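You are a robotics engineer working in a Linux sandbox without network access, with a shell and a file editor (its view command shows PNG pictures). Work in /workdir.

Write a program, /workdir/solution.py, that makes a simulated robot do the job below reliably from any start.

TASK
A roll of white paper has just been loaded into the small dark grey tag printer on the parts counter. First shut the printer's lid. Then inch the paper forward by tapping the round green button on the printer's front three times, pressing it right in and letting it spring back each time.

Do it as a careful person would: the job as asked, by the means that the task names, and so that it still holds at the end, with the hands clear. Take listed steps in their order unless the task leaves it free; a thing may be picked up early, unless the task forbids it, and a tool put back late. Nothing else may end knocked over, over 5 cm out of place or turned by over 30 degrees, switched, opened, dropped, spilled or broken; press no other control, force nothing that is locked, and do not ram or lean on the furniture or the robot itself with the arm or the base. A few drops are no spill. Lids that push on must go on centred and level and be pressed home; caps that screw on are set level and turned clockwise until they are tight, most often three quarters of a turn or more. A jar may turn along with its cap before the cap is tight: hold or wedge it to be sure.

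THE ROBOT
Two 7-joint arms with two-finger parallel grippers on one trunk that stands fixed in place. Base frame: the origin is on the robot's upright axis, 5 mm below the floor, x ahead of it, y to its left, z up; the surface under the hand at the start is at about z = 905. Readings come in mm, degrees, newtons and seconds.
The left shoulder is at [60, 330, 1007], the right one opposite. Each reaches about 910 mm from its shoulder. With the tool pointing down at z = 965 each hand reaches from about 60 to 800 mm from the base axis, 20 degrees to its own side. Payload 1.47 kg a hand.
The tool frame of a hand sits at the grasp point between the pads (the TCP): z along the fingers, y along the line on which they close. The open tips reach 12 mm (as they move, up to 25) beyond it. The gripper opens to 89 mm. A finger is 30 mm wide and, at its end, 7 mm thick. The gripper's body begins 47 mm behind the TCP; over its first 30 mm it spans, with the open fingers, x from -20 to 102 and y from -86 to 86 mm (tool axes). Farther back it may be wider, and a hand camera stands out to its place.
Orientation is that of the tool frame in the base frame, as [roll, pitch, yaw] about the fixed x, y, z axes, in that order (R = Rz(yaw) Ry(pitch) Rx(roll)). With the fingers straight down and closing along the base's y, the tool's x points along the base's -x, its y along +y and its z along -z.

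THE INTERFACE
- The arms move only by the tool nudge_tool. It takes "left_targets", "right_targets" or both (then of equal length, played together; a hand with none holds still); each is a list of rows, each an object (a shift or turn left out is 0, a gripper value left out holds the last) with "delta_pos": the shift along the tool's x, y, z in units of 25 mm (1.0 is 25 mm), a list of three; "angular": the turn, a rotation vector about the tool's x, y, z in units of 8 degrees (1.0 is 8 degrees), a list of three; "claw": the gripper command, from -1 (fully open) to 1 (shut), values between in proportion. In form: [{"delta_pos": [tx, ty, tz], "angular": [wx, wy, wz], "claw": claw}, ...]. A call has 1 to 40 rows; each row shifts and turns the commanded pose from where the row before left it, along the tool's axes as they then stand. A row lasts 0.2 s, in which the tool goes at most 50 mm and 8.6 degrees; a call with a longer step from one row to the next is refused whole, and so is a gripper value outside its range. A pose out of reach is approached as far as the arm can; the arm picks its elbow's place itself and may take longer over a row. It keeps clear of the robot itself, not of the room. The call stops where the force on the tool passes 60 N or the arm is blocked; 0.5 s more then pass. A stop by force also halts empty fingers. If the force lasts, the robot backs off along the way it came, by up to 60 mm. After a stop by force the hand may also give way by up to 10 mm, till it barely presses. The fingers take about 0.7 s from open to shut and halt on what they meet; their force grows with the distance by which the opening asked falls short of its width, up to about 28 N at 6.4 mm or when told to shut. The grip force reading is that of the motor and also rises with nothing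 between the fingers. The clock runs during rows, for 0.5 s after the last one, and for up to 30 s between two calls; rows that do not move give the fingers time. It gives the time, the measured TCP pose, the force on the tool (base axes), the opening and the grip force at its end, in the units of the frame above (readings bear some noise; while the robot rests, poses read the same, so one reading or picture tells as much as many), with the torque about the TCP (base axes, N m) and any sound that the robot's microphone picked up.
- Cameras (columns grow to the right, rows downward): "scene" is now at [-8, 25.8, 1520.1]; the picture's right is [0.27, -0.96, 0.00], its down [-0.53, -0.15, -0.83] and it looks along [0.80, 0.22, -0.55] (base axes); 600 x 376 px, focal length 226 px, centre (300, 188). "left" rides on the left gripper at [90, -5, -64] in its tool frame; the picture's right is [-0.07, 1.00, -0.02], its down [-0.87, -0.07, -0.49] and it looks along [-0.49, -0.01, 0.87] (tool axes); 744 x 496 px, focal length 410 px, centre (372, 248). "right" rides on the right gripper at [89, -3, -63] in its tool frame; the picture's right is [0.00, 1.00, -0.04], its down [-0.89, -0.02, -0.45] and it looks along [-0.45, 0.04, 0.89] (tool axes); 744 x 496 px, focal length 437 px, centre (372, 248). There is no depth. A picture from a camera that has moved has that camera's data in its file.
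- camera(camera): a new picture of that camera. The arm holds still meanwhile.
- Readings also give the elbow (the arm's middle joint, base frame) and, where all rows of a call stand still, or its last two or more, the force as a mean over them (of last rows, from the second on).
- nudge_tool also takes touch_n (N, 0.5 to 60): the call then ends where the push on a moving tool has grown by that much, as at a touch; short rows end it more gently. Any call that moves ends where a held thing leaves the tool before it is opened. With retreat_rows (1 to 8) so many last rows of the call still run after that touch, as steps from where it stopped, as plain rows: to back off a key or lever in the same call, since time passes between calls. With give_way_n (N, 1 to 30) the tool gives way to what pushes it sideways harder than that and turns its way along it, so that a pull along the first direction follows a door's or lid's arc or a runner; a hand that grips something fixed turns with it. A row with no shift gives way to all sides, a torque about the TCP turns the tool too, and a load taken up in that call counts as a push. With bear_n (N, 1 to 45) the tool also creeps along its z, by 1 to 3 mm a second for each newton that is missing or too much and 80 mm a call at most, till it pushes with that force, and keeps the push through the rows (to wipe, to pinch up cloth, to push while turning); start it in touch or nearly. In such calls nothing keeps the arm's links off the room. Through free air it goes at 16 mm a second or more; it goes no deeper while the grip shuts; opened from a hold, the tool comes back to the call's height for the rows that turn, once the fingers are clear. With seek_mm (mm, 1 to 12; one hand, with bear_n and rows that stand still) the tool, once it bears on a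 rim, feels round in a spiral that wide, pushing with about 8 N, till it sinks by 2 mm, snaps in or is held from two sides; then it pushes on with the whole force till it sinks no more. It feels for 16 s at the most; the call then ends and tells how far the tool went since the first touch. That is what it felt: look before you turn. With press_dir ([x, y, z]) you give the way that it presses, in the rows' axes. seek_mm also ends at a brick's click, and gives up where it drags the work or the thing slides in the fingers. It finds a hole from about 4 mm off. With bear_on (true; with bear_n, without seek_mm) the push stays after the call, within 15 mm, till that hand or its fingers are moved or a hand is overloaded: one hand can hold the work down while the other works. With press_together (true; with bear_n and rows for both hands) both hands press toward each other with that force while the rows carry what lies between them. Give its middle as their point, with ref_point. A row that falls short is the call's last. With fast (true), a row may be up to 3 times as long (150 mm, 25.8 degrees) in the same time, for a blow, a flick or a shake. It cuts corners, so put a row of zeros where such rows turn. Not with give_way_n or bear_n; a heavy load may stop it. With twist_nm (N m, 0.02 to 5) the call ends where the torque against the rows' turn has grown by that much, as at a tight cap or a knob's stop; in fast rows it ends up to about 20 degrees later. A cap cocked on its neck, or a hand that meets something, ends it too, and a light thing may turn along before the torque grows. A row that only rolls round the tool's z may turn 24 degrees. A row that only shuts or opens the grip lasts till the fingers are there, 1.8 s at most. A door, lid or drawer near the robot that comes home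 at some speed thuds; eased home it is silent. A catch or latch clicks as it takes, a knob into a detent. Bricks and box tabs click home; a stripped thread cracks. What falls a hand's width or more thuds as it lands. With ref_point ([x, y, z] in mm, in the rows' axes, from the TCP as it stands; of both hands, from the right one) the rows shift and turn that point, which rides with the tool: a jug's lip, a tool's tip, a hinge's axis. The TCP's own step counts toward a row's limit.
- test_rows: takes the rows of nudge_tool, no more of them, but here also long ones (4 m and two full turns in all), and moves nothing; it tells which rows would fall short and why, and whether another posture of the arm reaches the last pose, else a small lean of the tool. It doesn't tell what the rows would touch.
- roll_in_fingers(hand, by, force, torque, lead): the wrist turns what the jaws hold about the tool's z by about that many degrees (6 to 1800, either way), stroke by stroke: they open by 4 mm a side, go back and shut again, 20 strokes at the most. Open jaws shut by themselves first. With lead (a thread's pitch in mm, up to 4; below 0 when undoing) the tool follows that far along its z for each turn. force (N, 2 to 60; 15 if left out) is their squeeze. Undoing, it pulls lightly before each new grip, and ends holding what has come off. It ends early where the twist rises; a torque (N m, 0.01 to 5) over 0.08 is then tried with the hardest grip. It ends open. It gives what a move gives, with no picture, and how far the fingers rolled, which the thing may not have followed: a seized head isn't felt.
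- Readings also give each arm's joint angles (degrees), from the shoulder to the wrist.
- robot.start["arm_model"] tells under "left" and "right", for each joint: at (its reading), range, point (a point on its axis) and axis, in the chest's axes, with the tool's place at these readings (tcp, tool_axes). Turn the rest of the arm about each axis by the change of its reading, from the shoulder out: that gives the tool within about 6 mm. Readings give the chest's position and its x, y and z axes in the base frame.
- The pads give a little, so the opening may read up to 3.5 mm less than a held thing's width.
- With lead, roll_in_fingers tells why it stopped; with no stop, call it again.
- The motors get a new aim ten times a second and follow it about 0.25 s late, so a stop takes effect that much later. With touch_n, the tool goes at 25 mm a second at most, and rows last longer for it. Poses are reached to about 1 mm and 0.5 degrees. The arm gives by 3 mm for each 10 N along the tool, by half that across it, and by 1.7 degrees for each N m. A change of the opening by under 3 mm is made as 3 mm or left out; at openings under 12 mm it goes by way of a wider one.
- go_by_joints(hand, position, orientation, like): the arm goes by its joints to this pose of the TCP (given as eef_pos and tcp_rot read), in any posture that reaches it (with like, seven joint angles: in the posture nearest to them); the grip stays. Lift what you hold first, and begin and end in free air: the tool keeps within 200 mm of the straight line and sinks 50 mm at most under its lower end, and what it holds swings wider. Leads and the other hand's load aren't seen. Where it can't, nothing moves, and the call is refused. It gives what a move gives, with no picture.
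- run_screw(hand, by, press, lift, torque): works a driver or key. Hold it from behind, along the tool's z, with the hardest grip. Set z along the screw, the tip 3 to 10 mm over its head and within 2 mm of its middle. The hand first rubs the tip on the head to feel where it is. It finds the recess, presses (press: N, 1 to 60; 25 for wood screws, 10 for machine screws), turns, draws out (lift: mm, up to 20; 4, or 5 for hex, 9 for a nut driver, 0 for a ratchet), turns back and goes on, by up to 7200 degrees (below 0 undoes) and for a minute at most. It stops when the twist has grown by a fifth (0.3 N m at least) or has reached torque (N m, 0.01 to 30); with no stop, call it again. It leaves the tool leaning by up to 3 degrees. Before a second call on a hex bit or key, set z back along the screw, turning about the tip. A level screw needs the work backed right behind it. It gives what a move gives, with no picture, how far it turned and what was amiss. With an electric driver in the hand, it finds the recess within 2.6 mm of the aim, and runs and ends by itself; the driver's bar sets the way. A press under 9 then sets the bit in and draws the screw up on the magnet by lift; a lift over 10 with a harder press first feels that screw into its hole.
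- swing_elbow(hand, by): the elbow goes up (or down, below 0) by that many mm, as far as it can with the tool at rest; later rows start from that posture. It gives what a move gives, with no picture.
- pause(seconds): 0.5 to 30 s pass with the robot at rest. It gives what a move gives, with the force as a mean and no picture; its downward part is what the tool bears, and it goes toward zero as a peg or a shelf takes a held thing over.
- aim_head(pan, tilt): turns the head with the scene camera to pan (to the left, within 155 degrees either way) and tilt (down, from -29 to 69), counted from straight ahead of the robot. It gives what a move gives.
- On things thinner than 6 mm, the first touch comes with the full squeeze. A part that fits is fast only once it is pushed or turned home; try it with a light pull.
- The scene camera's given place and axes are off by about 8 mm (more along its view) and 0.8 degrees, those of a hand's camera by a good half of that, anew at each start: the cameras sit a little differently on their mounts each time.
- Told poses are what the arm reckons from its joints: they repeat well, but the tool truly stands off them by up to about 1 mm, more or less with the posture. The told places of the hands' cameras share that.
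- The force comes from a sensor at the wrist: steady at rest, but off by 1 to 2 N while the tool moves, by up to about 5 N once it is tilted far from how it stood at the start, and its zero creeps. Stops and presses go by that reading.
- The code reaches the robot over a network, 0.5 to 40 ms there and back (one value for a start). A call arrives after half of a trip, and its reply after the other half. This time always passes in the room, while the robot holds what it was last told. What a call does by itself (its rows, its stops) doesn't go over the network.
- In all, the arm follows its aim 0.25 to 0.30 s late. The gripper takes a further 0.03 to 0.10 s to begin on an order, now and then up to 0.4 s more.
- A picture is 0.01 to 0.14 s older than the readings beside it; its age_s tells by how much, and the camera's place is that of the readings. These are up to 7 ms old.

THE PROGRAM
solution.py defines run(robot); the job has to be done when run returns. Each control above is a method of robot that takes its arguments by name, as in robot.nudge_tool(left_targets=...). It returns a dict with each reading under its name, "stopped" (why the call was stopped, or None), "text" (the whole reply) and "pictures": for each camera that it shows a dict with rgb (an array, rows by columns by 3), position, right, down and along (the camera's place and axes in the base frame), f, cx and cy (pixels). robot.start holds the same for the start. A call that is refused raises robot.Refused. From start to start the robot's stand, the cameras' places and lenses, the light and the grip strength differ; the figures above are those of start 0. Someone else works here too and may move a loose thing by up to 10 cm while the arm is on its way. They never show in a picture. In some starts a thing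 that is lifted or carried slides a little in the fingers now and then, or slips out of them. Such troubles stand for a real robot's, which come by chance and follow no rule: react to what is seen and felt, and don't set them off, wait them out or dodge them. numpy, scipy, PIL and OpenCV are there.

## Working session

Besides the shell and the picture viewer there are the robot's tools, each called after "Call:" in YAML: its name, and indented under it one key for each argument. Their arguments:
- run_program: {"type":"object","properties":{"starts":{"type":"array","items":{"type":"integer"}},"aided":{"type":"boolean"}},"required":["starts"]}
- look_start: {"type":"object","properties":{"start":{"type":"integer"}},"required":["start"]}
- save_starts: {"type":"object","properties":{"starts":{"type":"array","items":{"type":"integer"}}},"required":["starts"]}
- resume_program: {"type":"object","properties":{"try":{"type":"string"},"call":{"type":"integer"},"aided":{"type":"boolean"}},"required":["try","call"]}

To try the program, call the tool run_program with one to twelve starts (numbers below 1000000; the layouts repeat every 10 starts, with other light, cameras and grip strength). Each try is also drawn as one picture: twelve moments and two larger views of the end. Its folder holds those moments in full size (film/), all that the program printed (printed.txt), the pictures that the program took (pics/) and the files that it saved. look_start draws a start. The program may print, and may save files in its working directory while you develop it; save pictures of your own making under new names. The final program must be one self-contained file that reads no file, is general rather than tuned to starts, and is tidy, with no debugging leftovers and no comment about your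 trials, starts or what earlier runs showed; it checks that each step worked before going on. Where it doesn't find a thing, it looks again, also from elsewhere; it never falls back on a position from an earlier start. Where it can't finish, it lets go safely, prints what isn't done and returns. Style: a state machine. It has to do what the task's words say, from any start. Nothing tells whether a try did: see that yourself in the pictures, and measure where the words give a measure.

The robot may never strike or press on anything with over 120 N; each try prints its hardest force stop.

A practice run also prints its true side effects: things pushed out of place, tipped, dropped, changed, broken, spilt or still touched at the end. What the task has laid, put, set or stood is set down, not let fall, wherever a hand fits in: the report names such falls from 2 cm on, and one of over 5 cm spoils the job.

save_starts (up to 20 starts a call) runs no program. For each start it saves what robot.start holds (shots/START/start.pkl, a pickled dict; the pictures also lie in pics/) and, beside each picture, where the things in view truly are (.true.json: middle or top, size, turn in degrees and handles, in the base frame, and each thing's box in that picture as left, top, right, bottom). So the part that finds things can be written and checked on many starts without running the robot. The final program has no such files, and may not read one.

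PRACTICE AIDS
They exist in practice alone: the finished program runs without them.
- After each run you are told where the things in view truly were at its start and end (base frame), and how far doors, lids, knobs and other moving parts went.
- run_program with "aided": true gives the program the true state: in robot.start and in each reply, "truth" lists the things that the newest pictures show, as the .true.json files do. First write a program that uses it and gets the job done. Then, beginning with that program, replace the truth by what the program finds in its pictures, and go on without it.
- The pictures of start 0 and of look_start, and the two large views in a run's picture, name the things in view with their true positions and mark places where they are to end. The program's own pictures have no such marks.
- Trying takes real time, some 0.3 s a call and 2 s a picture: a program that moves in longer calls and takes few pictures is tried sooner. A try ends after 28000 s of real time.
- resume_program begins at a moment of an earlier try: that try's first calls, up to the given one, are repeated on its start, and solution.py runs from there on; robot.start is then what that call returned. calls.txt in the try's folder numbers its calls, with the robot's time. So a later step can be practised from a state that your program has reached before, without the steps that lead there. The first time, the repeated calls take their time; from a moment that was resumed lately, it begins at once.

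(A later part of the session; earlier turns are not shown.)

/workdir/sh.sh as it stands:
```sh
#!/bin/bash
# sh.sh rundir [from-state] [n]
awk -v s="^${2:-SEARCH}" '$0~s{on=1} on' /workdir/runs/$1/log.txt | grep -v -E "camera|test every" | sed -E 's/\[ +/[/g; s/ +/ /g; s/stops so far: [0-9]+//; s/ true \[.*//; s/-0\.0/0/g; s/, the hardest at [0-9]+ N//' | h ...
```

```bash
cd /workdir && wc -l src/*.py && cat src/a_geometry.py src/c_motion.py
```

```text
  102 src/a_geometry.py
  290 src/b_vision.py
  211 src/c_motion.py
  276 src/d_job.py
   21 src/h_hold.py
   11 src/h_slow.py
   12 src/h_stiff.py
   61 src/z_debug.py
  984 total
import itertools
from contextlib import suppress
from dataclasses import dataclass, replace
from enum import Enum, auto

import cv2
import numpy as np
from scipy.optimize import least_squares
from scipy.spatial.transform import Rotation

# ---------------------------------------------------------------------------
# The printer's shape (mm, degrees). Its frame has the origin at the foot of the
# front's middle, x into the printer, y to the left and z up. The lid's frame
# runs from the hinge to the free edge, to the left, and out of the lid's top.
# ---------------------------------------------------------------------------
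BODY = ((1, -79.4, 1.6), (219.2, 79.4, 108.5))
TRAY = ((-120.4, -49.7, 1.6), (1, 49.7, 10.5))
LID = ((-0.8, -79.1, -4), (218.5, 79.1, 6.3))
TAB = ((218.5, -29.3, 0.3), (238.7, 29.3, 5.8))
HINGE = np.array([220.0, 0.0, 117.5])
BUTTON_FACE = np.array([-14.0, -50.0, 77.5])
BUTTON_MIDDLE = np.array([-8.3, -49.6, 79.3])
BUTTON_RADIUS = 11.5
BUTTON_TRAVEL = 4.0
LID_UPRIGHT = 92.0
COUNTER_ABOUT = 905.0

AHEAD = np.array([1.0, 0.0, 0.0])
UP = np.array([0.0, 0.0, 1.0])


def unit(vector):
    vector = np.asarray(vector, float)
    return vector / np.linalg.norm(vector)


def heading(azimuth, elevation=0.0):
    a, e = np.radians([azimuth, elevation])
    return np.array([np.cos(a) * np.cos(e), np.sin(a) * np.cos(e), np.sin(e)])


def azimuth_of(vector):
    return float(np.degrees(np.arctan2(vector[1], vector[0])))


def tool_axes(fingers, camera_side):
    """Tool axes with z along `fingers` and x as near to `camera_side` as can be."""
    z = unit(fingers)
    x = unit(camera_side - z * (z @ camera_side))
    return np.column_stack([x, np.cross(z, x), z])


def lid_axes(angle):
    c, s = np.cos(np.radians(angle)), np.sin(np.radians(angle))
    return np.array([[-c, 0, s], [0, 1, 0], [s, 0, c]])


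def lid_point(angle, local):
    """Points of the lid's frame in the printer's frame."""
    return HINGE + np.asarray(local, float) @ lid_axes(angle).T


@dataclass(frozen=True)
class Printer:
    """Where the printer stands in the base frame, and how far its lid is open."""
    x: float
    y: float
    z: float
    yaw: float
    lid: float

    @property
    def values(self):
        return np.array([self.x, self.y, self.z, self.yaw, self.lid])

    @property
    def axes(self):
        c, s = np.cos(np.radians(self.yaw)), np.sin(np.radians(self.yaw))
        return np.array([[c, -s, 0], [s, c, 0], [0, 0, 1]])

    def with_lid(self, angle):
        return Printer(self.x, self.y, self.z, self.yaw, angle)

    def to_base(self, local):
        return self.values[:3] + np.asarray(local, float) @ self.axes.T

    def to_local(self, point):
        return (point - self.values[:3]) @ self.axes

    def pose(self, position, axes):
        """A tool pose of the printer's frame in the base frame."""
        return self.to_base(position), self.axes @ axes

    def place(self, local, on_lid):
        """Model points in the base frame; those marked `on_lid` are in the lid's frame."""
        return self.to_base(np.where(on_lid[:, None], lid_point(self.lid, local), local))

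    def shift_from(self, other):
        corners = list(itertools.product(*zip(*BODY)))
        return np.linalg.norm(self.to_base(corners) - other.to_base(corners), axis=1).max()



# ---------------------------------------------------------------------------
# Moving an arm. A pose is a pair: the TCP's position and the tool's axes.
# ---------------------------------------------------------------------------
ROW_MM, ROW_DEGREES, ROWS_PER_CALL = 25.0, 8.0, 40
WIDEST_GAP = 89.0
POSE_TOLERANCE = 12.0
TOUCH_N = 5.0
ARM_N_PER_MM = np.array([2.6, 2.6, 1.4])
HOME_JOINTS = [29, -30, 0, 93, -7, 96, -121]


class Setback(Exception):
    """A step didn't work out."""


class Arm:
    def __init__(self, robot, name, readings):
        self.robot, self.name, self.readings = robot, name, readings
        self.side = 1 if name == 'left' else -1
        self.station = None
        self.pushed = np.zeros(3)
        self.clicks = 0

    @property
    def position(self):
        return np.array(self.readings[f'{self.name}_eef_pos'], float)

    @property
    def axes(self):
        return Rotation.from_euler('xyz', self.readings[f'{self.name}_tcp_rot'], degrees=True).as_matrix()

    @property
    def force(self):
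        return np.array(self.readings[f'{self.name}_ft_force'], float)

    def _rows(self, poses, step, turn=ROW_DEGREES):
        position, axes = self.position, self.axes
        rows = []
        for goal, goal_axes in poses:
            shift = goal - position
            spin = Rotation.from_matrix(axes.T @ goal_axes).as_rotvec(degrees=True)
            count = int(np.ceil(max(1, np.linalg.norm(shift) / step, np.linalg.norm(spin) / turn)))
            for _ in range(count):
                rows.append({'delta_pos': (shift @ axes / count / ROW_MM).tolist(),
                             'angular': (spin / count / ROW_DEGREES).tolist()})
                axes = axes @ Rotation.from_rotvec(spin / count, degrees=True).as_matrix()
            position = goal
        return rows

    def _play(self, rows, **options):
        for first in range(0, len(rows), ROWS_PER_CALL):
            targets = {f'{self.name}_targets': rows[first:first + ROWS_PER_CALL]}
            self._take(self.robot.nudge_tool(**targets, **options))

    def _take(self, reply):
        self.readings.update(reply)
        self.clicks += str(reply.get('heard')).count('click')
        if reply['stopped']:
            self.pushed = np.zeros(3)
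            raise Setback(f"the {self.name} arm stopped: {reply['stopped']}")

    def choose(self, paths):
        """The first of the paths that is in reach all the way."""
        for path in paths:
            reply = self.robot.test_rows(**{f'{self.name}_targets': self._rows(path, 80, 20)})
            if 'fall short' not in reply['text']:
                return path
        raise Setback(f"the {self.name} hand can't reach its place")

    def follow(self, poses, step=40.0, gap=None, **options):
        """Goes through the poses in straight lines, `step` mm in a row."""
        self.ease()
        rows = self._rows(poses, step)
        if gap is not None:
            rows[0]['claw'] = 1 - 2 * gap / WIDEST_GAP
        self._play(rows, **options)
        if np.linalg.norm(self.position - poses[-1][0]) > POSE_TOLERANCE:
            raise Setback(f'the {self.name} hand fell short')

    def go_home(self, outward=200.0):
        """Goes through free air into a posture from which all later poses can be reached."""
        self.station = None
        position = np.array([360, outward * self.side, COUNTER_ABOUT + 400])
        axes = tool_axes(heading(-10 * self.side, -68), heading(-150 * self.side))
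        orientation = Rotation.from_matrix(axes).as_euler('xyz', degrees=True)
        try:
            self._take(self.robot.go_by_joints(hand=self.name, position=position.tolist(),
                                               orientation=orientation.tolist(), like=HOME_JOINTS))
        except self.robot.Refused:
            self.follow([(position, axes)])

    def take_station(self, poses):
        """Goes to the first of the poses that is in reach. `back_out` returns there."""
        path = self.choose(way for pose in poses for way in self._ways_to(*pose))
        self.station = None
        self.follow(path)
        self.station = path[-1]

    def _ways_to(self, goal, axes):
        """To bring the camera from under the hand on top, the wrist has to roll inward."""
        if self.axes[2, 0] > 0 or axes[2, 0] < 0:
            return [[(goal, axes)]]
        back = (self.position - goal) * [1, 1, 0]
        return [[(goal + first * back, tool_axes(-UP, heading(-100 * self.side))),
                 (goal + second * back, tool_axes(heading(azimuth_of(axes[:, 2]), -60), UP)),
                 (goal, axes)] for first, second in ((0.7, 0.35), (1.0, 0.6))]

    def back_out(self):
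        """Lets go, draws the hand back along its fingers, lifts it and returns to its station."""
        self.ease()
        if self.station is not None and np.linalg.norm(self.position - self.station[0]) > POSE_TOLERANCE:
            back = self.position - 70 * self.axes[:, 2]
            lift = max(self.station[0][2] - 50 - back[2], 0)
            self.follow([(back, self.axes), (back + lift * UP, self.axes), self.station], step=25)

    def feel(self, direction, reach):
        """Goes at most `reach` along `direction` until the hand touches something lightly."""
        rows = self._rows([(self.position + reach * direction, self.axes)], 2.5)
        with suppress(Setback):
            self._play(rows, touch_n=TOUCH_N)
        if not self.readings['stopped']:
            raise Setback(f'the {self.name} hand met nothing')

    def press(self, direction, force, reach):
        """Goes at most `reach` along `direction` until it presses with `force`, and backs off."""
        deepest = self.position + reach * unit(direction)
        rows = self._rows([(deepest, self.axes)], 2.5)
        retreat = {'delta_pos': (-0.5 * unit(direction) @ self.axes).tolist()}
        with suppress(Setback):  # The jolt of something that gives way may stop the arm.
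            self._play(rows + [retreat], touch_n=force, retreat_rows=1)

    def push(self, shift, step=12.0):
        """Shifts the aim. The arm is springy, so against a surface this builds up force."""
        self.pushed = self.pushed + shift
        self._play(self._rows([(self.position + shift, self.axes)], step))

    def ease(self):
        """Takes back all pushes."""
        if self.pushed.any():
            self.push(-self.pushed)


# ---------------------------------------------------------------------------
# The poses. `side` is 1 for the left arm and -1 for the right.
# ---------------------------------------------------------------------------
TIP_UPPER_EDGE = np.array([14.5, 0.0, 25.0])
TIP_LOWER_EDGE = np.array([-14.5, 0.0, 25.0])
PAD_LOWER_EDGE = np.array([-14.5, 0.0, 3.0])
HOOK_GAP, HOOK_TIP, HOOK_RADIUS, HOOK_DOWN_TO = 70.0, 19.0, 185.0, 40.0
LATCH_RADIUS, FEEL_RADII = 226.0, (200.0, 70.0)
LID_TOP, LID_HALF_WIDTH = LID[1][2], LID[1][1]


def lookout_pose(printer, origin, distance, height, pitch):
    """The camera, under the hand, looks at the printer from the direction of `origin`."""
    middle = printer.to_base([100, 0, 0])
    azimuth = azimuth_of(middle[:2] - origin)
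    return (middle - distance * heading(azimuth) + height * UP,
            tool_axes(heading(azimuth, pitch), -heading(azimuth)))


def watch_poses(printer, side):
    return [lookout_pose(printer, (x, 260 * side), 400, height, -58)
            for x, height in ((300, 400), (200, 380), (80, 350))]


def facing_poses(printer, side):
    return [lookout_pose(printer, (100, y * side), 310, 330, -52) for y in (120, 220, 330)]


def flank_poses(printer, side):
    return [printer.pose([x, y * side, 340], tool_axes(heading(-slant * side, -22), UP))
            for x, y, slant in ((-30, 240, 55), (-80, 210, 45), (-130, 160, 35))]


def front_poses(printer, side):
    return [printer.pose([x, y * side, 290], tool_axes(heading(-slant * side, pitch), UP))
            for x, y, slant, pitch in ((-150, 40, 0, -35), (-130, 80, 20, -35), (-110, 40, 0, -45))]


def hook_pose(printer, side, slant, angle, depth, room):
    """The jaws straddle the lid's side edge by `depth`, with `room` between finger and top."""
    fingers = heading(-slant * side, np.interp(angle, [45, 90], [-35, -15]))
    outward = tool_axes(fingers, lid_axes(angle)[:, 2])[:, 0]
    edge = lid_point(angle, [HOOK_RADIUS, LID_HALF_WIDTH * side, LID_TOP])
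    return printer.pose(edge + fingers * (depth - HOOK_TIP) + outward * (room - HOOK_GAP / 2),
                        tool_axes(fingers, side * np.cross(fingers, outward)))


def onto_lid(side):
    """Directions for the fingers that leave the printer's front free for the other hand."""
    return [heading(-slant * side, pitch) for slant, pitch in ((70, -50), (70, -38), (55, -35), (45, -28))]


def lid_touch_pose(printer, fingers, angle, radius, room):
    """The shut fingertips are `room` over the lid's top."""
    axes = tool_axes(fingers, UP)
    return printer.pose(lid_point(angle, [radius, 0, LID_TOP + room]) - axes @ TIP_LOWER_EDGE, axes)


def brace_pose(printer, fingers, leftward, above):
    """The shut fingers slope down past the shut lid's back edge, a little behind it."""
    axes = tool_axes(fingers, UP)
    return printer.pose(lid_point(0, [-16, leftward, LID_TOP + above]) - axes @ PAD_LOWER_EDGE, axes)


def button_pose(printer, fingers, room, above=0.0):
    """The shut fingertips are `room` in front of the button."""
    axes = tool_axes(fingers, AHEAD)
    return printer.pose(BUTTON_FACE - room * AHEAD + above * UP - axes @ TIP_UPPER_EDGE, axes)
```

```bash
cd /workdir && cat src/d_job.py src/z_debug.py src/h_stiff.py mk.sh tp.sh summ.py
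```

```text
# ---------------------------------------------------------------------------
# The job.
# ---------------------------------------------------------------------------
TAPS = 3
MOST_SETBACKS = 6
MOVED_MM, LEVEL_MM = 7.0, 3.2
LID_STEEP, LID_OVER_CATCH = 55.0, 5.0
LID_GUARD_N = 12.0
LATCH_FORCES_N = (10.0, 25.0, 45.0, 50.0)
STEADY_MM = 10.0
BUTTON_ROOM, BUTTON_STEP = 7.0, 2.0
BUTTON_LIMIT_N, STOP_PER_CLICK_FORCE, FIRM_N = 46.0, 1.4, 3.0


class State(Enum):
    SEARCH = auto()
    SURVEY = auto()
    HOOK_LID = auto()
    LOWER_LID = auto()
    LATCH_LID = auto()
    CHECK_LID = auto()
    STEADY = auto()
    AIM = auto()
    TAP = auto()
    CLEAR = auto()
    RECOVER = auto()
    DONE = auto()
    GIVEN_UP = auto()


class Job:
    """Each state is a method that returns the next state or raises a Setback."""

    def __init__(self, robot):
        self.robot = robot
        readings = dict(robot.start)
        self.arms = [Arm(robot, name, readings) for name in ('left', 'right')]
        self.lid_arm, self.button_arm = self.arms
        self.sight = Sight()
        self.printer = None
        self.lid_shut = False
        self.taps = self.setbacks = 0
        self.stroke = self.tap_force = None

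    def run(self):
        state = State.SEARCH
        while state not in (State.DONE, State.GIVEN_UP):
            try:
                state = getattr(self, state.name.lower())()
            except (Setback, self.robot.Refused) as trouble:
                print(f'{state.name}: {trouble}')
                state = State.RECOVER
        if state is State.DONE:
            print(f'Done: the lid is shut and the button was tapped {self.taps} times.')
        else:
            lid = '' if self.lid_shut else 'shutting the lid, and '
            print(f'Not done: {lid}{TAPS - self.taps} of the {TAPS} taps on the button.')

    def view(self, camera):
        return View(camera, self.robot.camera(camera=camera)['pictures'][camera])

    def look(self):
        """The printer as the button hand's camera sees it; it must still stand in its place."""
        seen = self.sight.locate(self.view(self.button_arm.name), self.printer)
        if seen is None:
            raise Setback('the printer is out of sight')
        if seen.shift_from(self.printer) > MOVED_MM:
            self.printer = seen
            raise Setback('the printer has moved')
        return seen

    def measure(self, stations):
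        """Looks from each (arm, pose maker) in turn and fits the printer to all the pictures."""
        views, lids = [], []
        for arm, make_poses in stations:
            poses = make_poses(self.printer, arm.side)
            first = self.setbacks % len(poses)  # Each new attempt looks from elsewhere.
            arm.take_station(poses[first:] + poses[:first])
            view = self.view(arm.name)
            seen = self.sight.locate(view, self.printer)
            if seen is not None:
                self.printer = seen.with_lid(self.printer.lid)
                views.append(view)
                lids.append(seen.lid)
        if len(views) < 2:
            raise Setback('the printer is out of sight')
        fitted = self.sight.calibrate(views, self.printer.with_lid(np.median(lids)))
        if fitted is None:
            raise Setback("the pictures disagree on the printer's place")
        self.printer = fitted

    def search_views(self):
        for camera in ('scene', 'left', 'right'):
            yield self.view(camera)
        for arm in self.arms:
            arm.go_home(outward=360)
            yield self.view(arm.name)
        for pan in (0, 40, -40):
            self.robot.aim_head(pan=pan, tilt=35)
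            yield self.view('scene')

    def search(self):
        """Finds the printer roughly, and gives the lid to the arm on whose side there is room."""
        for view in self.search_views():
            seen = self.sight.locate(view, self.printer)
            if seen is not None:
                self.printer = seen
                self.lid_arm, self.button_arm = self.arms if seen.yaw > -18 else self.arms[::-1]
                return State.SURVEY
        raise Setback('no printer is to be seen')

    def survey(self):
        """Measures the printer and its lid from three sides."""
        for arm in self.arms:
            arm.go_home()
        self.measure([(self.button_arm, watch_poses), (self.lid_arm, facing_poses),
                      (self.lid_arm, flank_poses)])
        self.look()
        if self.lid_shut:
            return State.STEADY
        return State.HOOK_LID if self.printer.lid > LID_STEEP else State.LOWER_LID

    def hook_lid(self):
        """Draws the upright lid forward by its side edge until its top can be reached."""
        arm, lid = self.lid_arm, self.printer.lid
        marks = [(lid, -70, 12), (lid, 25, 12),
                 *((angle, 28, 0) for angle in np.linspace(lid - 5, HOOK_DOWN_TO, 7)),
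                 (HOOK_DOWN_TO, 28, 15), (HOOK_DOWN_TO, -50, 15)]
        path = arm.choose([hook_pose(self.printer, arm.side, slant, *mark) for mark in marks]
                          for slant in (55, 47, 63))
        arm.follow(path[:1], gap=HOOK_GAP)
        self.look()
        arm.follow(path[1:2], step=5, touch_n=TOUCH_N)
        arm.follow(path[2:-2], step=8, touch_n=LID_GUARD_N)
        arm.follow(path[-2:], step=15)
        self.printer = self.printer.with_lid(HOOK_DOWN_TO)
        if self.look().lid > HOOK_DOWN_TO + 6:
            raise Setback("the lid didn't come along")
        return State.LOWER_LID

    def lower_lid(self):
        """Guides the lid down to its catch with the shut fingertips."""
        arm, lid = self.lid_arm, max(self.printer.lid, HOOK_DOWN_TO)
        marks = [(lid, LATCH_RADIUS, 35), (lid, LATCH_RADIUS, 12),
                 *((angle, LATCH_RADIUS, 0) for angle in np.linspace(lid, LID_OVER_CATCH, 5))]
        path = arm.choose(
            [lid_touch_pose(self.printer, heading(-slant * arm.side, pitch), *mark) for mark in marks]
            for slant, pitch in ((55, -50), (55, -38), (70, -40), (40, -45)))
        arm.follow([(arm.position + 60 * UP, path[0][1]), path[0]], gap=0)
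        self.look()
        arm.clicks = 0
        arm.follow(path[1:], step=8, touch_n=LID_GUARD_N)
        return State.LATCH_LID

    def latch_lid(self):
        """Presses on the lid's free edge, harder and harder, until the catch clicks."""
        arm = self.lid_arm
        start, axes = arm.position, arm.axes
        for force in LATCH_FORCES_N:
            arm.press(-UP - 0.1 * AHEAD, force, reach=25 + 1.25 * force)
            if arm.clicks:
                break
            if (start - arm.position) @ UP > 25:
                raise Setback('the fingers missed the lid')
        arm.follow([(start + 30 * UP, axes)])
        self.printer = self.printer.with_lid(0)
        return State.CHECK_LID

    def check_lid(self):
        """Feels the lid's top near its free edge and near the hinge: a shut lid lies level."""
        arm, heights = self.lid_arm, []
        self.look()
        path = arm.choose([lid_touch_pose(self.printer, fingers, 0, radius, 20) for radius in FEEL_RADII]
                          for fingers in onto_lid(arm.side))
        for pose in path:
            arm.follow([pose], step=20)
            arm.feel(-UP, reach=45)
            heights.append((arm.position + arm.axes @ TIP_LOWER_EDGE) @ UP)
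            arm.follow([pose])
        if np.ptp(heights) > LEVEL_MM:
            raise Setback("the lid doesn't lie level")
        self.lid_shut = True
        self.sight.learn_by_touch(np.mean(heights) - HINGE[2] - LID_TOP)
        self.printer = replace(self.printer, z=self.sight.height)
        return State.STEADY

    def steady(self):
        """Holds the printer by its back edge, since a stiff button would push it away."""
        arm = self.lid_arm
        fingers = heading(-60 * arm.side, -32)
        arm.follow(arm.choose([brace_pose(self.printer, fingers, leftward, above) for above in (45, 16)]
                              for leftward in (-40, 0, 40)), step=20)
        onto_edge = -unit(self.printer.axes[:, 0] + UP)
        arm.feel(onto_edge, reach=35)
        arm.push(STEADY_MM * onto_edge, step=5)
        return State.AIM

    def aim(self):
        """Measures the printer with the button hand's own camera and goes before the button."""
        arm = self.button_arm
        self.measure([(arm, watch_poses), (arm, front_poses)])
        marks = [(70, 170), (45, 90), (25, 0), (BUTTON_ROOM, 0)]
        path = arm.choose([button_pose(self.printer, heading(slant, pitch), *mark) for mark in marks]
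                          for slant, pitch in ((-30, -55), (-15, -55), (-30, -45), (0, -50)))
        arm.follow(path[:1], gap=0)
        arm.follow(path[1:3], step=20)
        arm.follow(path[3:], step=3, touch_n=TOUCH_N)
        self.stroke, self.tap_force = [arm.position + BUTTON_ROOM * self.printer.axes[:, 0]], None
        return State.TAP

    def tap(self):
        """One press: in to the click, on to the button's stop, and back out."""
        arm, inward = self.button_arm, self.printer.axes[:, 0]
        start, idle = arm.position, arm.force

        def depth():
            return (arm.position - start) @ inward - BUTTON_ROOM

        def force():
            return (idle - arm.force) @ inward

        def advance(distance):
            """Steers the force straight in, so that the fingertips don't slip off."""
            astray = idle - arm.force - force() * inward
            arm.push(distance * inward - astray / ARM_N_PER_MM.min(), step=6)

        arm.clicks = 0
        try:
            for mark in self.stroke:
                arm.push(mark - start - arm.pushed, step=6)
            while not arm.clicks:
                if STOP_PER_CLICK_FORCE * force() > BUTTON_LIMIT_N or depth() > 3 * BUTTON_TRAVEL + force() / 3:
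                    raise Setback("the button didn't click")
                advance(BUTTON_STEP)
            if self.tap_force is None:
                self.tap_force = min(STOP_PER_CLICK_FORCE * force() + FIRM_N, BUTTON_LIMIT_N)
            while force() < self.tap_force - FIRM_N / 2:
                if depth() > 35:
                    raise Setback('the printer gives way')
                advance(BUTTON_STEP + (self.tap_force - force()) / ARM_N_PER_MM[0])
        finally:
            self.taps += bool(arm.clicks)
        self.stroke = [arm.position - (BUTTON_TRAVEL + BUTTON_STEP) * inward, start + arm.pushed]
        arm.ease()
        if force() > FIRM_N or depth() > -BUTTON_TRAVEL:
            raise Setback("the fingers didn't come off the button")
        return State.TAP if self.taps < TAPS else State.CLEAR

    def clear(self):
        """Takes both hands away."""
        self.button_arm.back_out()
        self.lid_arm.back_out()
        return State.DONE

    def recover(self):
        """Lets go with both hands, so that the job can go on from a fresh look."""
        self.setbacks += 1
        hands_clear = True
        for arm in (self.button_arm, self.lid_arm):
            try:
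                arm.back_out()
            except (Setback, self.robot.Refused) as trouble:
                print(f'The {arm.name} hand may not be clear: {trouble}')
                hands_clear = False
        may_go_on = self.setbacks <= MOST_SETBACKS
        if may_go_on and not hands_clear:
            return State.RECOVER
        if self.taps == TAPS:
            return State.DONE
        return State.SEARCH if may_go_on else State.GIVEN_UP


def run(robot):
    Job(robot).run()


# ------------------------------ development only ------------------------------
import pickle, time
np.set_printoptions(precision=1, suppress=True, linewidth=220)
_log = open('log.txt', 'w')
def LOG(*a): print(*a, file=_log, flush=True)
class Spy:
    def __init__(s, r):
        s._r = r; s.start = r.start; s.Refused = r.Refused; s.T = {}; s.n = 0; s.job = None; s.note(r.start)
    def note(s, o):
        t = o.get('truth') or []
        if isinstance(t, dict): t = t.get('things', t)
        s.fresh = {x['name']: x for x in t}; s.T.update(s.fresh)
    def true(s):
        T = s.T
        if 'print button' not in T or 'printer lid' not in T: return None
        b = np.array(T['print button']['handles'][0]); p = np.array(T['printer lid']['pivot'])
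        d = p - b; yaw = np.degrees(np.arctan2(d[1], d[0]) - np.arctan2(50, 234))
        R = Printer(0, 0, 0, yaw, 0).axes
        return Printer(*(((b - R @ [-14 + T['print button']['now'], -50, 77.5]) + (p - R @ HINGE)) / 2), yaw, T['printer lid']['now'])
    def __getattr__(s, k):
        f = getattr(s._r, k)
        def g(**kw):
            try: o = f(**kw)
            except s.Refused as e:
                LOG('   ', k, 'REFUSED', e); print(k, 'REFUSED', str(e)[:150]); raise
            s.note(o); P = s.true() or (s.job and s.job.printer)
            if k == 'camera':
                s.n += 1
                pickle.dump({'pic': o['pictures'][kw['camera']], 'true': s.true() and s.true().values}, open(f"v{s.n:02d}_{kw['camera']}.pkl", 'wb'))
                LOG('    camera', s.n, kw['camera'])
            elif k == 'test_rows': LOG('    test', o['text'][-250:].replace('\n', ' | '))
            elif k in ('nudge_tool', 'go_by_joints'):
                h = kw.get('hand') or ('left' if 'left_targets' in kw else 'right'); oh = 'left' if h == 'right' else 'right'
                P = P or Printer(0, 0, 0, 0, 0)
                ex = [l[:160] for l in o['text'].split('\n') if not l.startswith(('time_s', 'left_', 'right_', 'chest', 'head')) and 'allow a turn' not in l]
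                LOG('   ', k[:2], h[0], o['time_s'], 'tcp', P.to_local(np.array(o[h + '_eef_pos'])), 'F', np.array(o[h + '_ft_force']) @ P.axes, 'Fo', (np.array(o[oh + '_ft_force']) @ P.axes).round().astype(int),
                    'J', np.round(o[h + '_joint angles']).astype(int).tolist(), 'lid', s.fresh.get('printer lid', {}).get('now'), 'btn', s.fresh.get('print button', {}).get('now'), *ex)
            return o
        return g
def run(robot):
    spy = Spy(robot); job = Job(spy); spy.job = job
    def wrap(name):
        f = getattr(job, name)
        def g():
            LOG(name.upper(), 'true', spy.true() and spy.true().values); return f()
        setattr(job, name, g)
    for st in State:
        if hasattr(job, st.name.lower()): wrap(st.name.lower())
    def err(p): return None if p is None else p.values - (spy.true().values if spy.true() else 0)
    loc, cal = job.sight.locate, job.sight.calibrate
    def locate(v, *a, **k):
        t = time.process_time(); p = loc(v, *a, **k); LOG(f'      locate {v.share:.2f} btn {v.button is not None}', err(p), f'{time.process_time() - t:.1f}s'); return p
    def calibrate(vs, *a, **k):
        p = cal(vs, *a, **k); LOG('      calibrate', [round(v.share, 2) for v in vs], err(p), job.sight.mounts['left'], job.sight.mounts['right'])
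        if spy.true(): print('cal', err(p))
        return p
    job.sight.locate, job.sight.calibrate = locate, calibrate
    if 'HACK' in globals(): HACK(job, spy)
    job.run()

def HACK(job, spy):
    """Pretends that the button clicks only at 29 N."""
    arm = job.button_arm; take = arm._take; state = {}
    def _take(reply):
        before = arm.clicks
        take(reply)
        if job.printer is not None and job.stroke is not None:
            arm.clicks = before + int(-arm.force @ job.printer.axes[:, 0] > 29)
            if 'b' not in state: state['b'] = spy.true()
            LOG('      slid', state['b'].to_local(spy.true().to_base(BUTTON_FACE)) - BUTTON_FACE)
    arm._take = _take
#!/bin/bash
# mk.sh [debug [hackfile]]
cd /workdir
cat src/a_geometry.py src/b_vision.py src/c_motion.py src/d_job.py > vis.py
cp vis.py solution.py
[ "$1" = debug ] && cat src/z_debug.py $2 >> solution.py
python -m py_compile solution.py && wc -l solution.py
#!/bin/bash
./sh.sh $1 STEADY 400 200 | sed -E 's/J \[[^]]*\]//; s/ lid 0//; s/ nu ([rl]) [0-9.]+ tcp/\1/' | awk '/^[A-Z]/{st=$1; printf "\n%s", $0; next} (st=="TAP"||st=="STEADY"){printf (/slid/?"%s":"\n%s"), $0}' | head -${2:-40}; echo
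"""One line per run from the debug log: felt heights, sounds, hold force, tap depths."""
import sys,re,glob,numpy as np
def arr(l,k): return np.array(re.search(k+r' \[([^\]]*)\]',l).group(1).replace(',',' ').split(),float)
for g in sys.argv[1:]:
  for d in sorted(glob.glob(f'runs/{g}')):
    st=None;felt=[];snd=[];taps=[];hold=None;rungs=0;odd=[];lids=[]
    for l in open(d+'/log.txt'):
        if l[0]!=' ':
            st=l.split()[0]
            if st=='TAP': taps.append([])
            continue
        if 'fall short' in l: odd.append(st+':short')
        if ' tcp ' not in l: continue
        if 'heard' in l: snd.append(st[:5]+':'+l.split('heard:')[1].split()[0])
        if st=='CHECK_LID' and 'stopped' in l: felt.append(arr(l,'tcp')[2])
        if st=='HOOK_LID': lids=[l.split(' lid ')[1].split()[0]]
        if st=='LATCH_LID': rungs+=1
        if st=='STEADY': hold=arr(l,' F').round()
        if st=='TAP':
            b=l.split(' btn ')[1].split()[0]
            taps[-1].append((arr(l,'tcp'),-arr(l,' F')[0],b))
    tp=[(lambda m:f"{m[2]}@{m[1]:.0f}N>{t[-1][2]}")(max(t,key=lambda x:x[1])) for t in taps if t]
    print(d[5:],'hook',*lids,'rungs',rungs-1,'felt',*felt,'hold',hold,'at',taps and taps[0][0][0][1:],*tp,'|',*snd,*odd)
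```

```bash
cd /workdir && cat src/b_vision.py; ls runs | tail -8; cat runs/025_start102/printed.txt
```

```text
# ---------------------------------------------------------------------------
# Seeing the printer: its outline is fitted to the edges in the pictures.
# ---------------------------------------------------------------------------
EDGE_WEAK, EDGE_FULL = 1.5, 5.0
SHARE_BY_CHANCE = 0.4
LID_RANGES = [np.arange(low, high, 1.5) for low, high in ((0, 12), (12, 65), (65, 106))]
ROUGH_MOUNT = np.array([0.5, 0.5, 0.5, 4, 4, 5.0])
KNOWN_MOUNT = np.array([0.08, 0.08, 0.08, 0.6, 0.6, 0.6])


class Block:
    """A box of the model, with points spread along its edges."""

    def __init__(self, span, on_lid, spacing=6.0):
        self.span, self.on_lid = np.array(span, float), on_lid
        self.corners = np.array(list(itertools.product(*self.span.T)))
        points, ways, faces = [], [], []
        for axis in range(3):
            a, b = (axis + 1) % 3, (axis + 2) % 3
            low, high = self.span[:, axis]
            for i, j in itertools.product((0, 1), repeat=2):
                for place in np.linspace(low + 4, high - 4, int((high - low) / spacing)):
                    point = np.empty(3)
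                    point[[axis, a, b]] = place, self.span[i, a], self.span[j, b]
                    points.append(point)
                    ways.append(np.eye(3)[axis])
                    faces.append([np.eye(3)[a] * (2 * i - 1), np.eye(3)[b] * (2 * j - 1)])
        self.points, self.ways, self.faces = map(np.array, (points, ways, faces))

    def contour(self, eye):
        """The points and directions of the edges that bound the box as seen from `eye`."""
        facing = np.einsum('nkj,nj->nk', self.faces, eye - self.points) > 0
        rim = facing[:, 0] != facing[:, 1]
        return self.points[rim], self.ways[rim]


BLOCKS = [Block(BODY, False), Block(TRAY, False), Block(LID, True), Block(TAB, True)]


@dataclass
class Outline:
    """Model points with their places and outward normals in a picture."""
    local: np.ndarray
    on_lid: np.ndarray
    pixels: np.ndarray
    normals: np.ndarray

    def only(self, keep):
        return Outline(self.local[keep], self.on_lid[keep], self.pixels[keep], self.normals[keep])


class View:
    """One picture. `mount` (rotation vector, shift) corrects the camera's told place."""

    def __init__(self, camera, picture):
        self.camera = camera
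        self.position = np.array(picture['position'], float)
        self.axes = np.array([picture[k] for k in ('right', 'down', 'along')], float)
        self.focal = picture['f']
        self.centre = np.array([picture['cx'], picture['cy']]) - 0.5
        rgb = cv2.GaussianBlur(np.asarray(picture['rgb'], np.float32) / 255, (0, 0), 0.9)
        self.size = np.array(rgb.shape[1::-1])
        lab = cv2.cvtColor(rgb, cv2.COLOR_RGB2Lab)
        # Nearly everything round the printer is lighter or more colourful than it is.
        vivid = lab[..., 0] + 1.5 * np.hypot(lab[..., 1], lab[..., 2])
        self.slope = np.dstack([cv2.Sobel(vivid, cv2.CV_32F, *d) / 8 for d in ((1, 0), (0, 1))])
        self.spots = self._green_spots(rgb)
        self.edges = self.button = None
        self.share = 0.0

    @staticmethod
    def _green_spots(rgb):
        """The middles and radii of the roundish, solid green patches."""
        red, green, blue = np.moveaxis(rgb, 2, 0)
        mask = (green - np.maximum(red, blue) > 0.05 + 0.15 * green).astype(np.uint8)
        spots = []
        for patch in cv2.findContours(mask, cv2.RETR_EXTERNAL, cv2.CHAIN_APPROX_NONE)[0]:
            m = cv2.moments(cv2.convexHull(patch))
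            reach = cv2.minEnclosingCircle(patch)[1]
            if m['m00'] > max(6, 0.35 * np.pi * reach ** 2):
                spots.append((np.array([m['m10'], m['m01']]) / m['m00'],
                              np.sqrt(m['m00'] / np.pi) + 0.5))
        return spots

    def corrected(self, mount):
        turn = cv2.Rodrigues(np.radians(mount[:3]))[0]
        return self.position + mount[3:] @ self.axes, turn @ self.axes

    def project(self, points, mount):
        position, axes = self.corrected(mount)
        seen = (points - position) @ axes.T
        return self.centre + self.focal * seen[..., :2] / np.maximum(seen[..., 2:], 10.0)

    def outline(self, printer, mount):
        """The part of the printer's silhouette that falls inside the picture."""
        eye = printer.to_local(self.position)
        parts, hulls = [], []
        for block in BLOCKS:
            points, ways = block.contour((eye - HINGE) @ lid_axes(printer.lid) if block.on_lid else eye)
            stack = np.vstack([points, points + ways, block.corners])
            on_lid = np.full(len(stack), block.on_lid)
            pixels, ahead, corners = np.split(
                self.project(printer.place(stack, on_lid), mount), [len(points), 2 * len(points)])
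            normals = (ahead - pixels)[:, ::-1] * [1, -1]
            normals /= np.linalg.norm(normals, axis=1, keepdims=True) + 1e-9
            normals *= np.sign(np.sum(normals * (pixels - corners.mean(0)), 1, keepdims=True))
            parts.append((points, on_lid[:len(points)], pixels, normals))
            hulls.append(cv2.convexHull(corners.astype(np.float32))[:, 0])
        outline = Outline(*map(np.concatenate, zip(*parts)))
        keep = np.all((outline.pixels > 3) & (outline.pixels < self.size - 4), axis=1)
        for hull, margin in itertools.product(hulls, (0.05, 2.5)):
            beside = outline.pixels + margin * outline.normals
            inward = (np.roll(hull, -1, 0) - hull)[:, ::-1] * [-1, 1]
            keep &= np.any(np.einsum('nkj,kj->nk', beside[:, None] - hull, inward) < 0, axis=1)
        return outline.only(keep)

    def rise(self, pixels, normals):
        """How steeply the picture gets more vivid outward, at (points, trials, 2) places."""
        slope = cv2.remap(self.slope, pixels.astype(np.float32), None, cv2.INTER_LINEAR)
        rise = np.einsum('nkj,nj->nk', slope, normals)
        return np.where(rise > 0.88 * np.linalg.norm(slope, axis=2), rise, 0.0)

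    def across(self, outline, offsets):
        return self.rise(outline.pixels[:, None] + offsets[:, None] * outline.normals[:, None],
                         outline.normals)

    def score(self, printer, mount, slack):
        """How many more points of the outline have an edge within `slack` pixels than by chance."""
        outline = self.outline(printer, mount)
        if len(outline.pixels) < 40:
            return -np.inf
        rise = self.across(outline, np.arange(-slack, slack + 0.1, 1.0))
        return float(np.sum(np.minimum(rise.max(1) / EDGE_FULL, 1) - SHARE_BY_CHANCE))

    def match(self, printer, mount, slack):
        """Pairs the outline with the picture's edges, and the button with a green spot."""
        outline = self.outline(printer, mount)
        self.edges, self.button, self.share = outline.only(slice(0)), None, 0.0
        if len(outline.pixels) < 40:
            return
        offsets = np.arange(-slack, slack + 0.1, 0.25)
        rise = self.across(outline, offsets)
        best = np.argmax(rise * (1 - 0.5 * (offsets / max(slack, 6)) ** 2), axis=1)
        peak = np.maximum(rise - 0.6 * rise[np.arange(len(best)), best, None], 0)
        peak *= np.abs(offsets - offsets[best, None]) <= 2
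        offset = peak @ offsets / (peak.sum(1) + 1e-9)
        found = (rise.max(1) > EDGE_WEAK) & (best > 0) & (best < len(offsets) - 1)
        outline.pixels = outline.pixels + offset[:, None] * outline.normals
        self.edges = outline.only(found)
        self.share = float(np.mean(found & (np.abs(offset) < 1.5)))
        middle = printer.to_base(BUTTON_MIDDLE)
        expected, radius = self.project(middle, mount), self.button_size(middle)
        for pixel, size in self.spots:
            if np.linalg.norm(pixel - expected) < slack + 0.3 * radius and 0.75 < size / radius < 1.35:
                self.button = pixel

    def misfit(self, printer, mount):
        edges = self.edges
        pixels = self.project(printer.place(edges.local, edges.on_lid), mount)
        errors = np.sum((pixels - edges.pixels) * edges.normals, axis=1)
        if self.button is None:
            return errors
        off = self.project(printer.to_base(BUTTON_MIDDLE), mount) - self.button
        return np.concatenate([errors, np.tile(off, 6)])

    def button_size(self, point):
        return BUTTON_RADIUS * self.focal / max((point - self.position) @ self.axes[2], 10.0)

    def guesses(self, height, lid, mount):
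        """Printers that would have their button at one of the green spots, the best first."""
        position, axes = self.corrected(mount)
        ranked = []
        for pixel, size in self.spots:
            ray = np.append((pixel - self.centre) / self.focal, 1) @ axes
            if ray[2] > -0.1:
                continue
            point = position + ray * (height + BUTTON_MIDDLE[2] - position[2]) / ray[2]
            if not 0.55 < size / self.button_size(point) < 1.6:
                continue
            trials = []
            for yaw in azimuth_of(ray) + np.arange(-92, 93, 4):
                arm = Printer(0, 0, 0, yaw, lid).to_base(BUTTON_MIDDLE)
                trial = Printer(*(point - arm), yaw, lid)
                trials.append((self.score(trial, mount, self.focal / 90), trial))
            ranked.append(max(trials, key=lambda t: t[0]))
        return [trial for _, trial in sorted(ranked, key=lambda t: -t[0])[:3]]

    def slid_mount(self, printer, mount):
        """The mount, tipped so that the body's outline lies best on the picture's edges."""
        outline = self.outline(printer, mount)
        outline = outline.only(~outline.on_lid)
        if len(outline.pixels) < 20:
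            return mount
        steps = np.linspace(-0.07, 0.07, 31)
        tips = np.array(list(itertools.product(steps, steps)))
        rise = np.max([self.rise((outline.pixels + d * outline.normals)[:, None] + tips * self.focal,
                                 outline.normals) for d in (-2, 0, 2)], axis=0)
        right, down = np.degrees(tips[np.argmax(np.minimum(rise, EDGE_FULL).sum(0))])
        return mount + [-down, right, 0, 0, 0, 0]


def adjust(views, printer, mounts, prior):
    """Fits the printer and the mounts to the edges that the views have matched."""
    cameras = sorted({view.camera for view in views})
    start = np.concatenate([printer.values] + [mounts[c] for c in cameras])
    mean = np.concatenate([printer.values] + [prior.mounts[c] for c in cameras])
    mean[2] = prior.height
    spread = np.concatenate([prior.printer_spread()] + [prior.mount_spread(c) for c in cameras])

    def unpack(values):
        return Printer(*values[:5]), dict(zip(cameras, values[5:].reshape(-1, 6)))

    def errors(values):
        trial, trial_mounts = unpack(values)
        pixels = np.concatenate([v.misfit(trial, trial_mounts[v.camera]) for v in views])
        softened = np.sign(pixels) * np.sqrt(np.log1p(pixels ** 2))
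        return np.concatenate([0.6 * softened, (values - mean) / spread])

    return unpack(least_squares(errors, start, x_scale='jac', max_nfev=25, ftol=1e-5).x)


class Sight:
    """Finds the printer in pictures, and learns the counter's height and the cameras' mounts."""

    def __init__(self):
        self.mounts = {camera: np.zeros(6) for camera in ('scene', 'left', 'right')}
        self.calibrated = set()
        self.height, self.lid_shut = COUNTER_ABOUT, False

    def learn_by_touch(self, height):
        """The lid has been felt to be shut, on a printer that stands at this height."""
        self.height, self.lid_shut = height, True

    def printer_spread(self):
        height_known = self.lid_shut or self.calibrated
        return np.array([200, 200, 0.3 if height_known else 12, 40, 0.05 if self.lid_shut else 5])

    def mount_spread(self, camera):
        spread = KNOWN_MOUNT if camera in self.calibrated else ROUGH_MOUNT
        return spread * (1.8 if camera == 'scene' else 1.0)

    def _settle(self, view, printer, mount, angles):
        for slack in (10, 6, 4, 3):
            if slack in (10, 4):
                printer = max(map(printer.with_lid, angles), key=lambda p: view.score(p, mount, slack / 2 - 1))
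            view.match(printer, mount, slack)
            printer, mounts = adjust([view], printer, {view.camera: mount}, self)
            mount = mounts[view.camera]
        return printer, mount

    def locate(self, view, expected=None):
        """The printer as this one picture shows it, or None."""
        likely_lid = expected.lid if expected else LID_UPRIGHT
        fits = []
        for guess in self._guesses(view, expected, likely_lid):
            for angles in [[0.0]] if self.lid_shut else LID_RANGES:
                fits.append(self._settle(view, *guess, angles))
            printer, mount = max(fits, key=lambda fit: view.score(*fit, 1)
                                 - min(abs(fit[0].lid - likely_lid), 12))
            view.match(printer, mount, 3)
            if view.share > 0.7 and view.button is not None:
                break
        return printer if view.share > (0.52 if view.button is None else 0.45) else None

    def _guesses(self, view, expected, lid):
        mount = self.mounts[view.camera]
        if expected is not None:
            yield expected, mount
            yield expected, view.slid_mount(expected, mount)
        for guess in view.guesses(self.height, lid, mount):
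            yield guess, mount

    def calibrate(self, views, printer):
        """Fits one printer to located views from several sides; None if they disagree."""
        self.calibrated = set()
        self.mounts = {camera: np.zeros(6) for camera in self.mounts}
        shares = [view.share for view in views]
        mounts = self.mounts
        for _ in range(3):
            printer, mounts = adjust(views, printer, mounts, self)
        for view in views:
            view.match(printer, mounts[view.camera], 3)
        if any(view.share < 0.75 * share for view, share in zip(views, shares)):
            return None
        printer, mounts = adjust(views, printer, mounts, self)
        self.mounts.update(mounts)
        self.calibrated, self.height = set(mounts), printer.z
        return printer


022_start101
022_start102
023_start101
023_start102
024_start101
024_start102
025_start101
025_start102
cal [ 2.6 -1.3 -6.8 -0.4 -0.6]
cal [0.3 0.8 0.4 0.  0. ]
TAP: the button didn't click
cal [-2.  -1.2  0.3 -0.  -0. ]
cal [-0.2  0.4  0.3  0.2 -0. ]
TAP: the button didn't click
cal [-2.2 -0.7  0.2 -0.1  0. ]
STEADY: the left hand fell short
The left hand may not be clear: the left hand fell short
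The left hand may not be clear: the left hand fell short
The left hand may not be clear: the left hand fell short
The left hand may not be clear: the left hand fell short
The right hand may not be clear: the right hand fell short
The left hand may not be clear: the left hand fell short
Not done: 3 of the 3 taps on the button.
```

```bash
cd /workdir && ./tp.sh runs/025_start102 60; ./tp.sh runs/025_start101 70
```

```text
awk: fatal: cannot open file `/workdir/runs/runs/025_start102/log.txt' for reading: No such file or directory
awk: fatal: cannot open file `/workdir/runs/runs/025_start101/log.txt' for reading: No such file or directory
```

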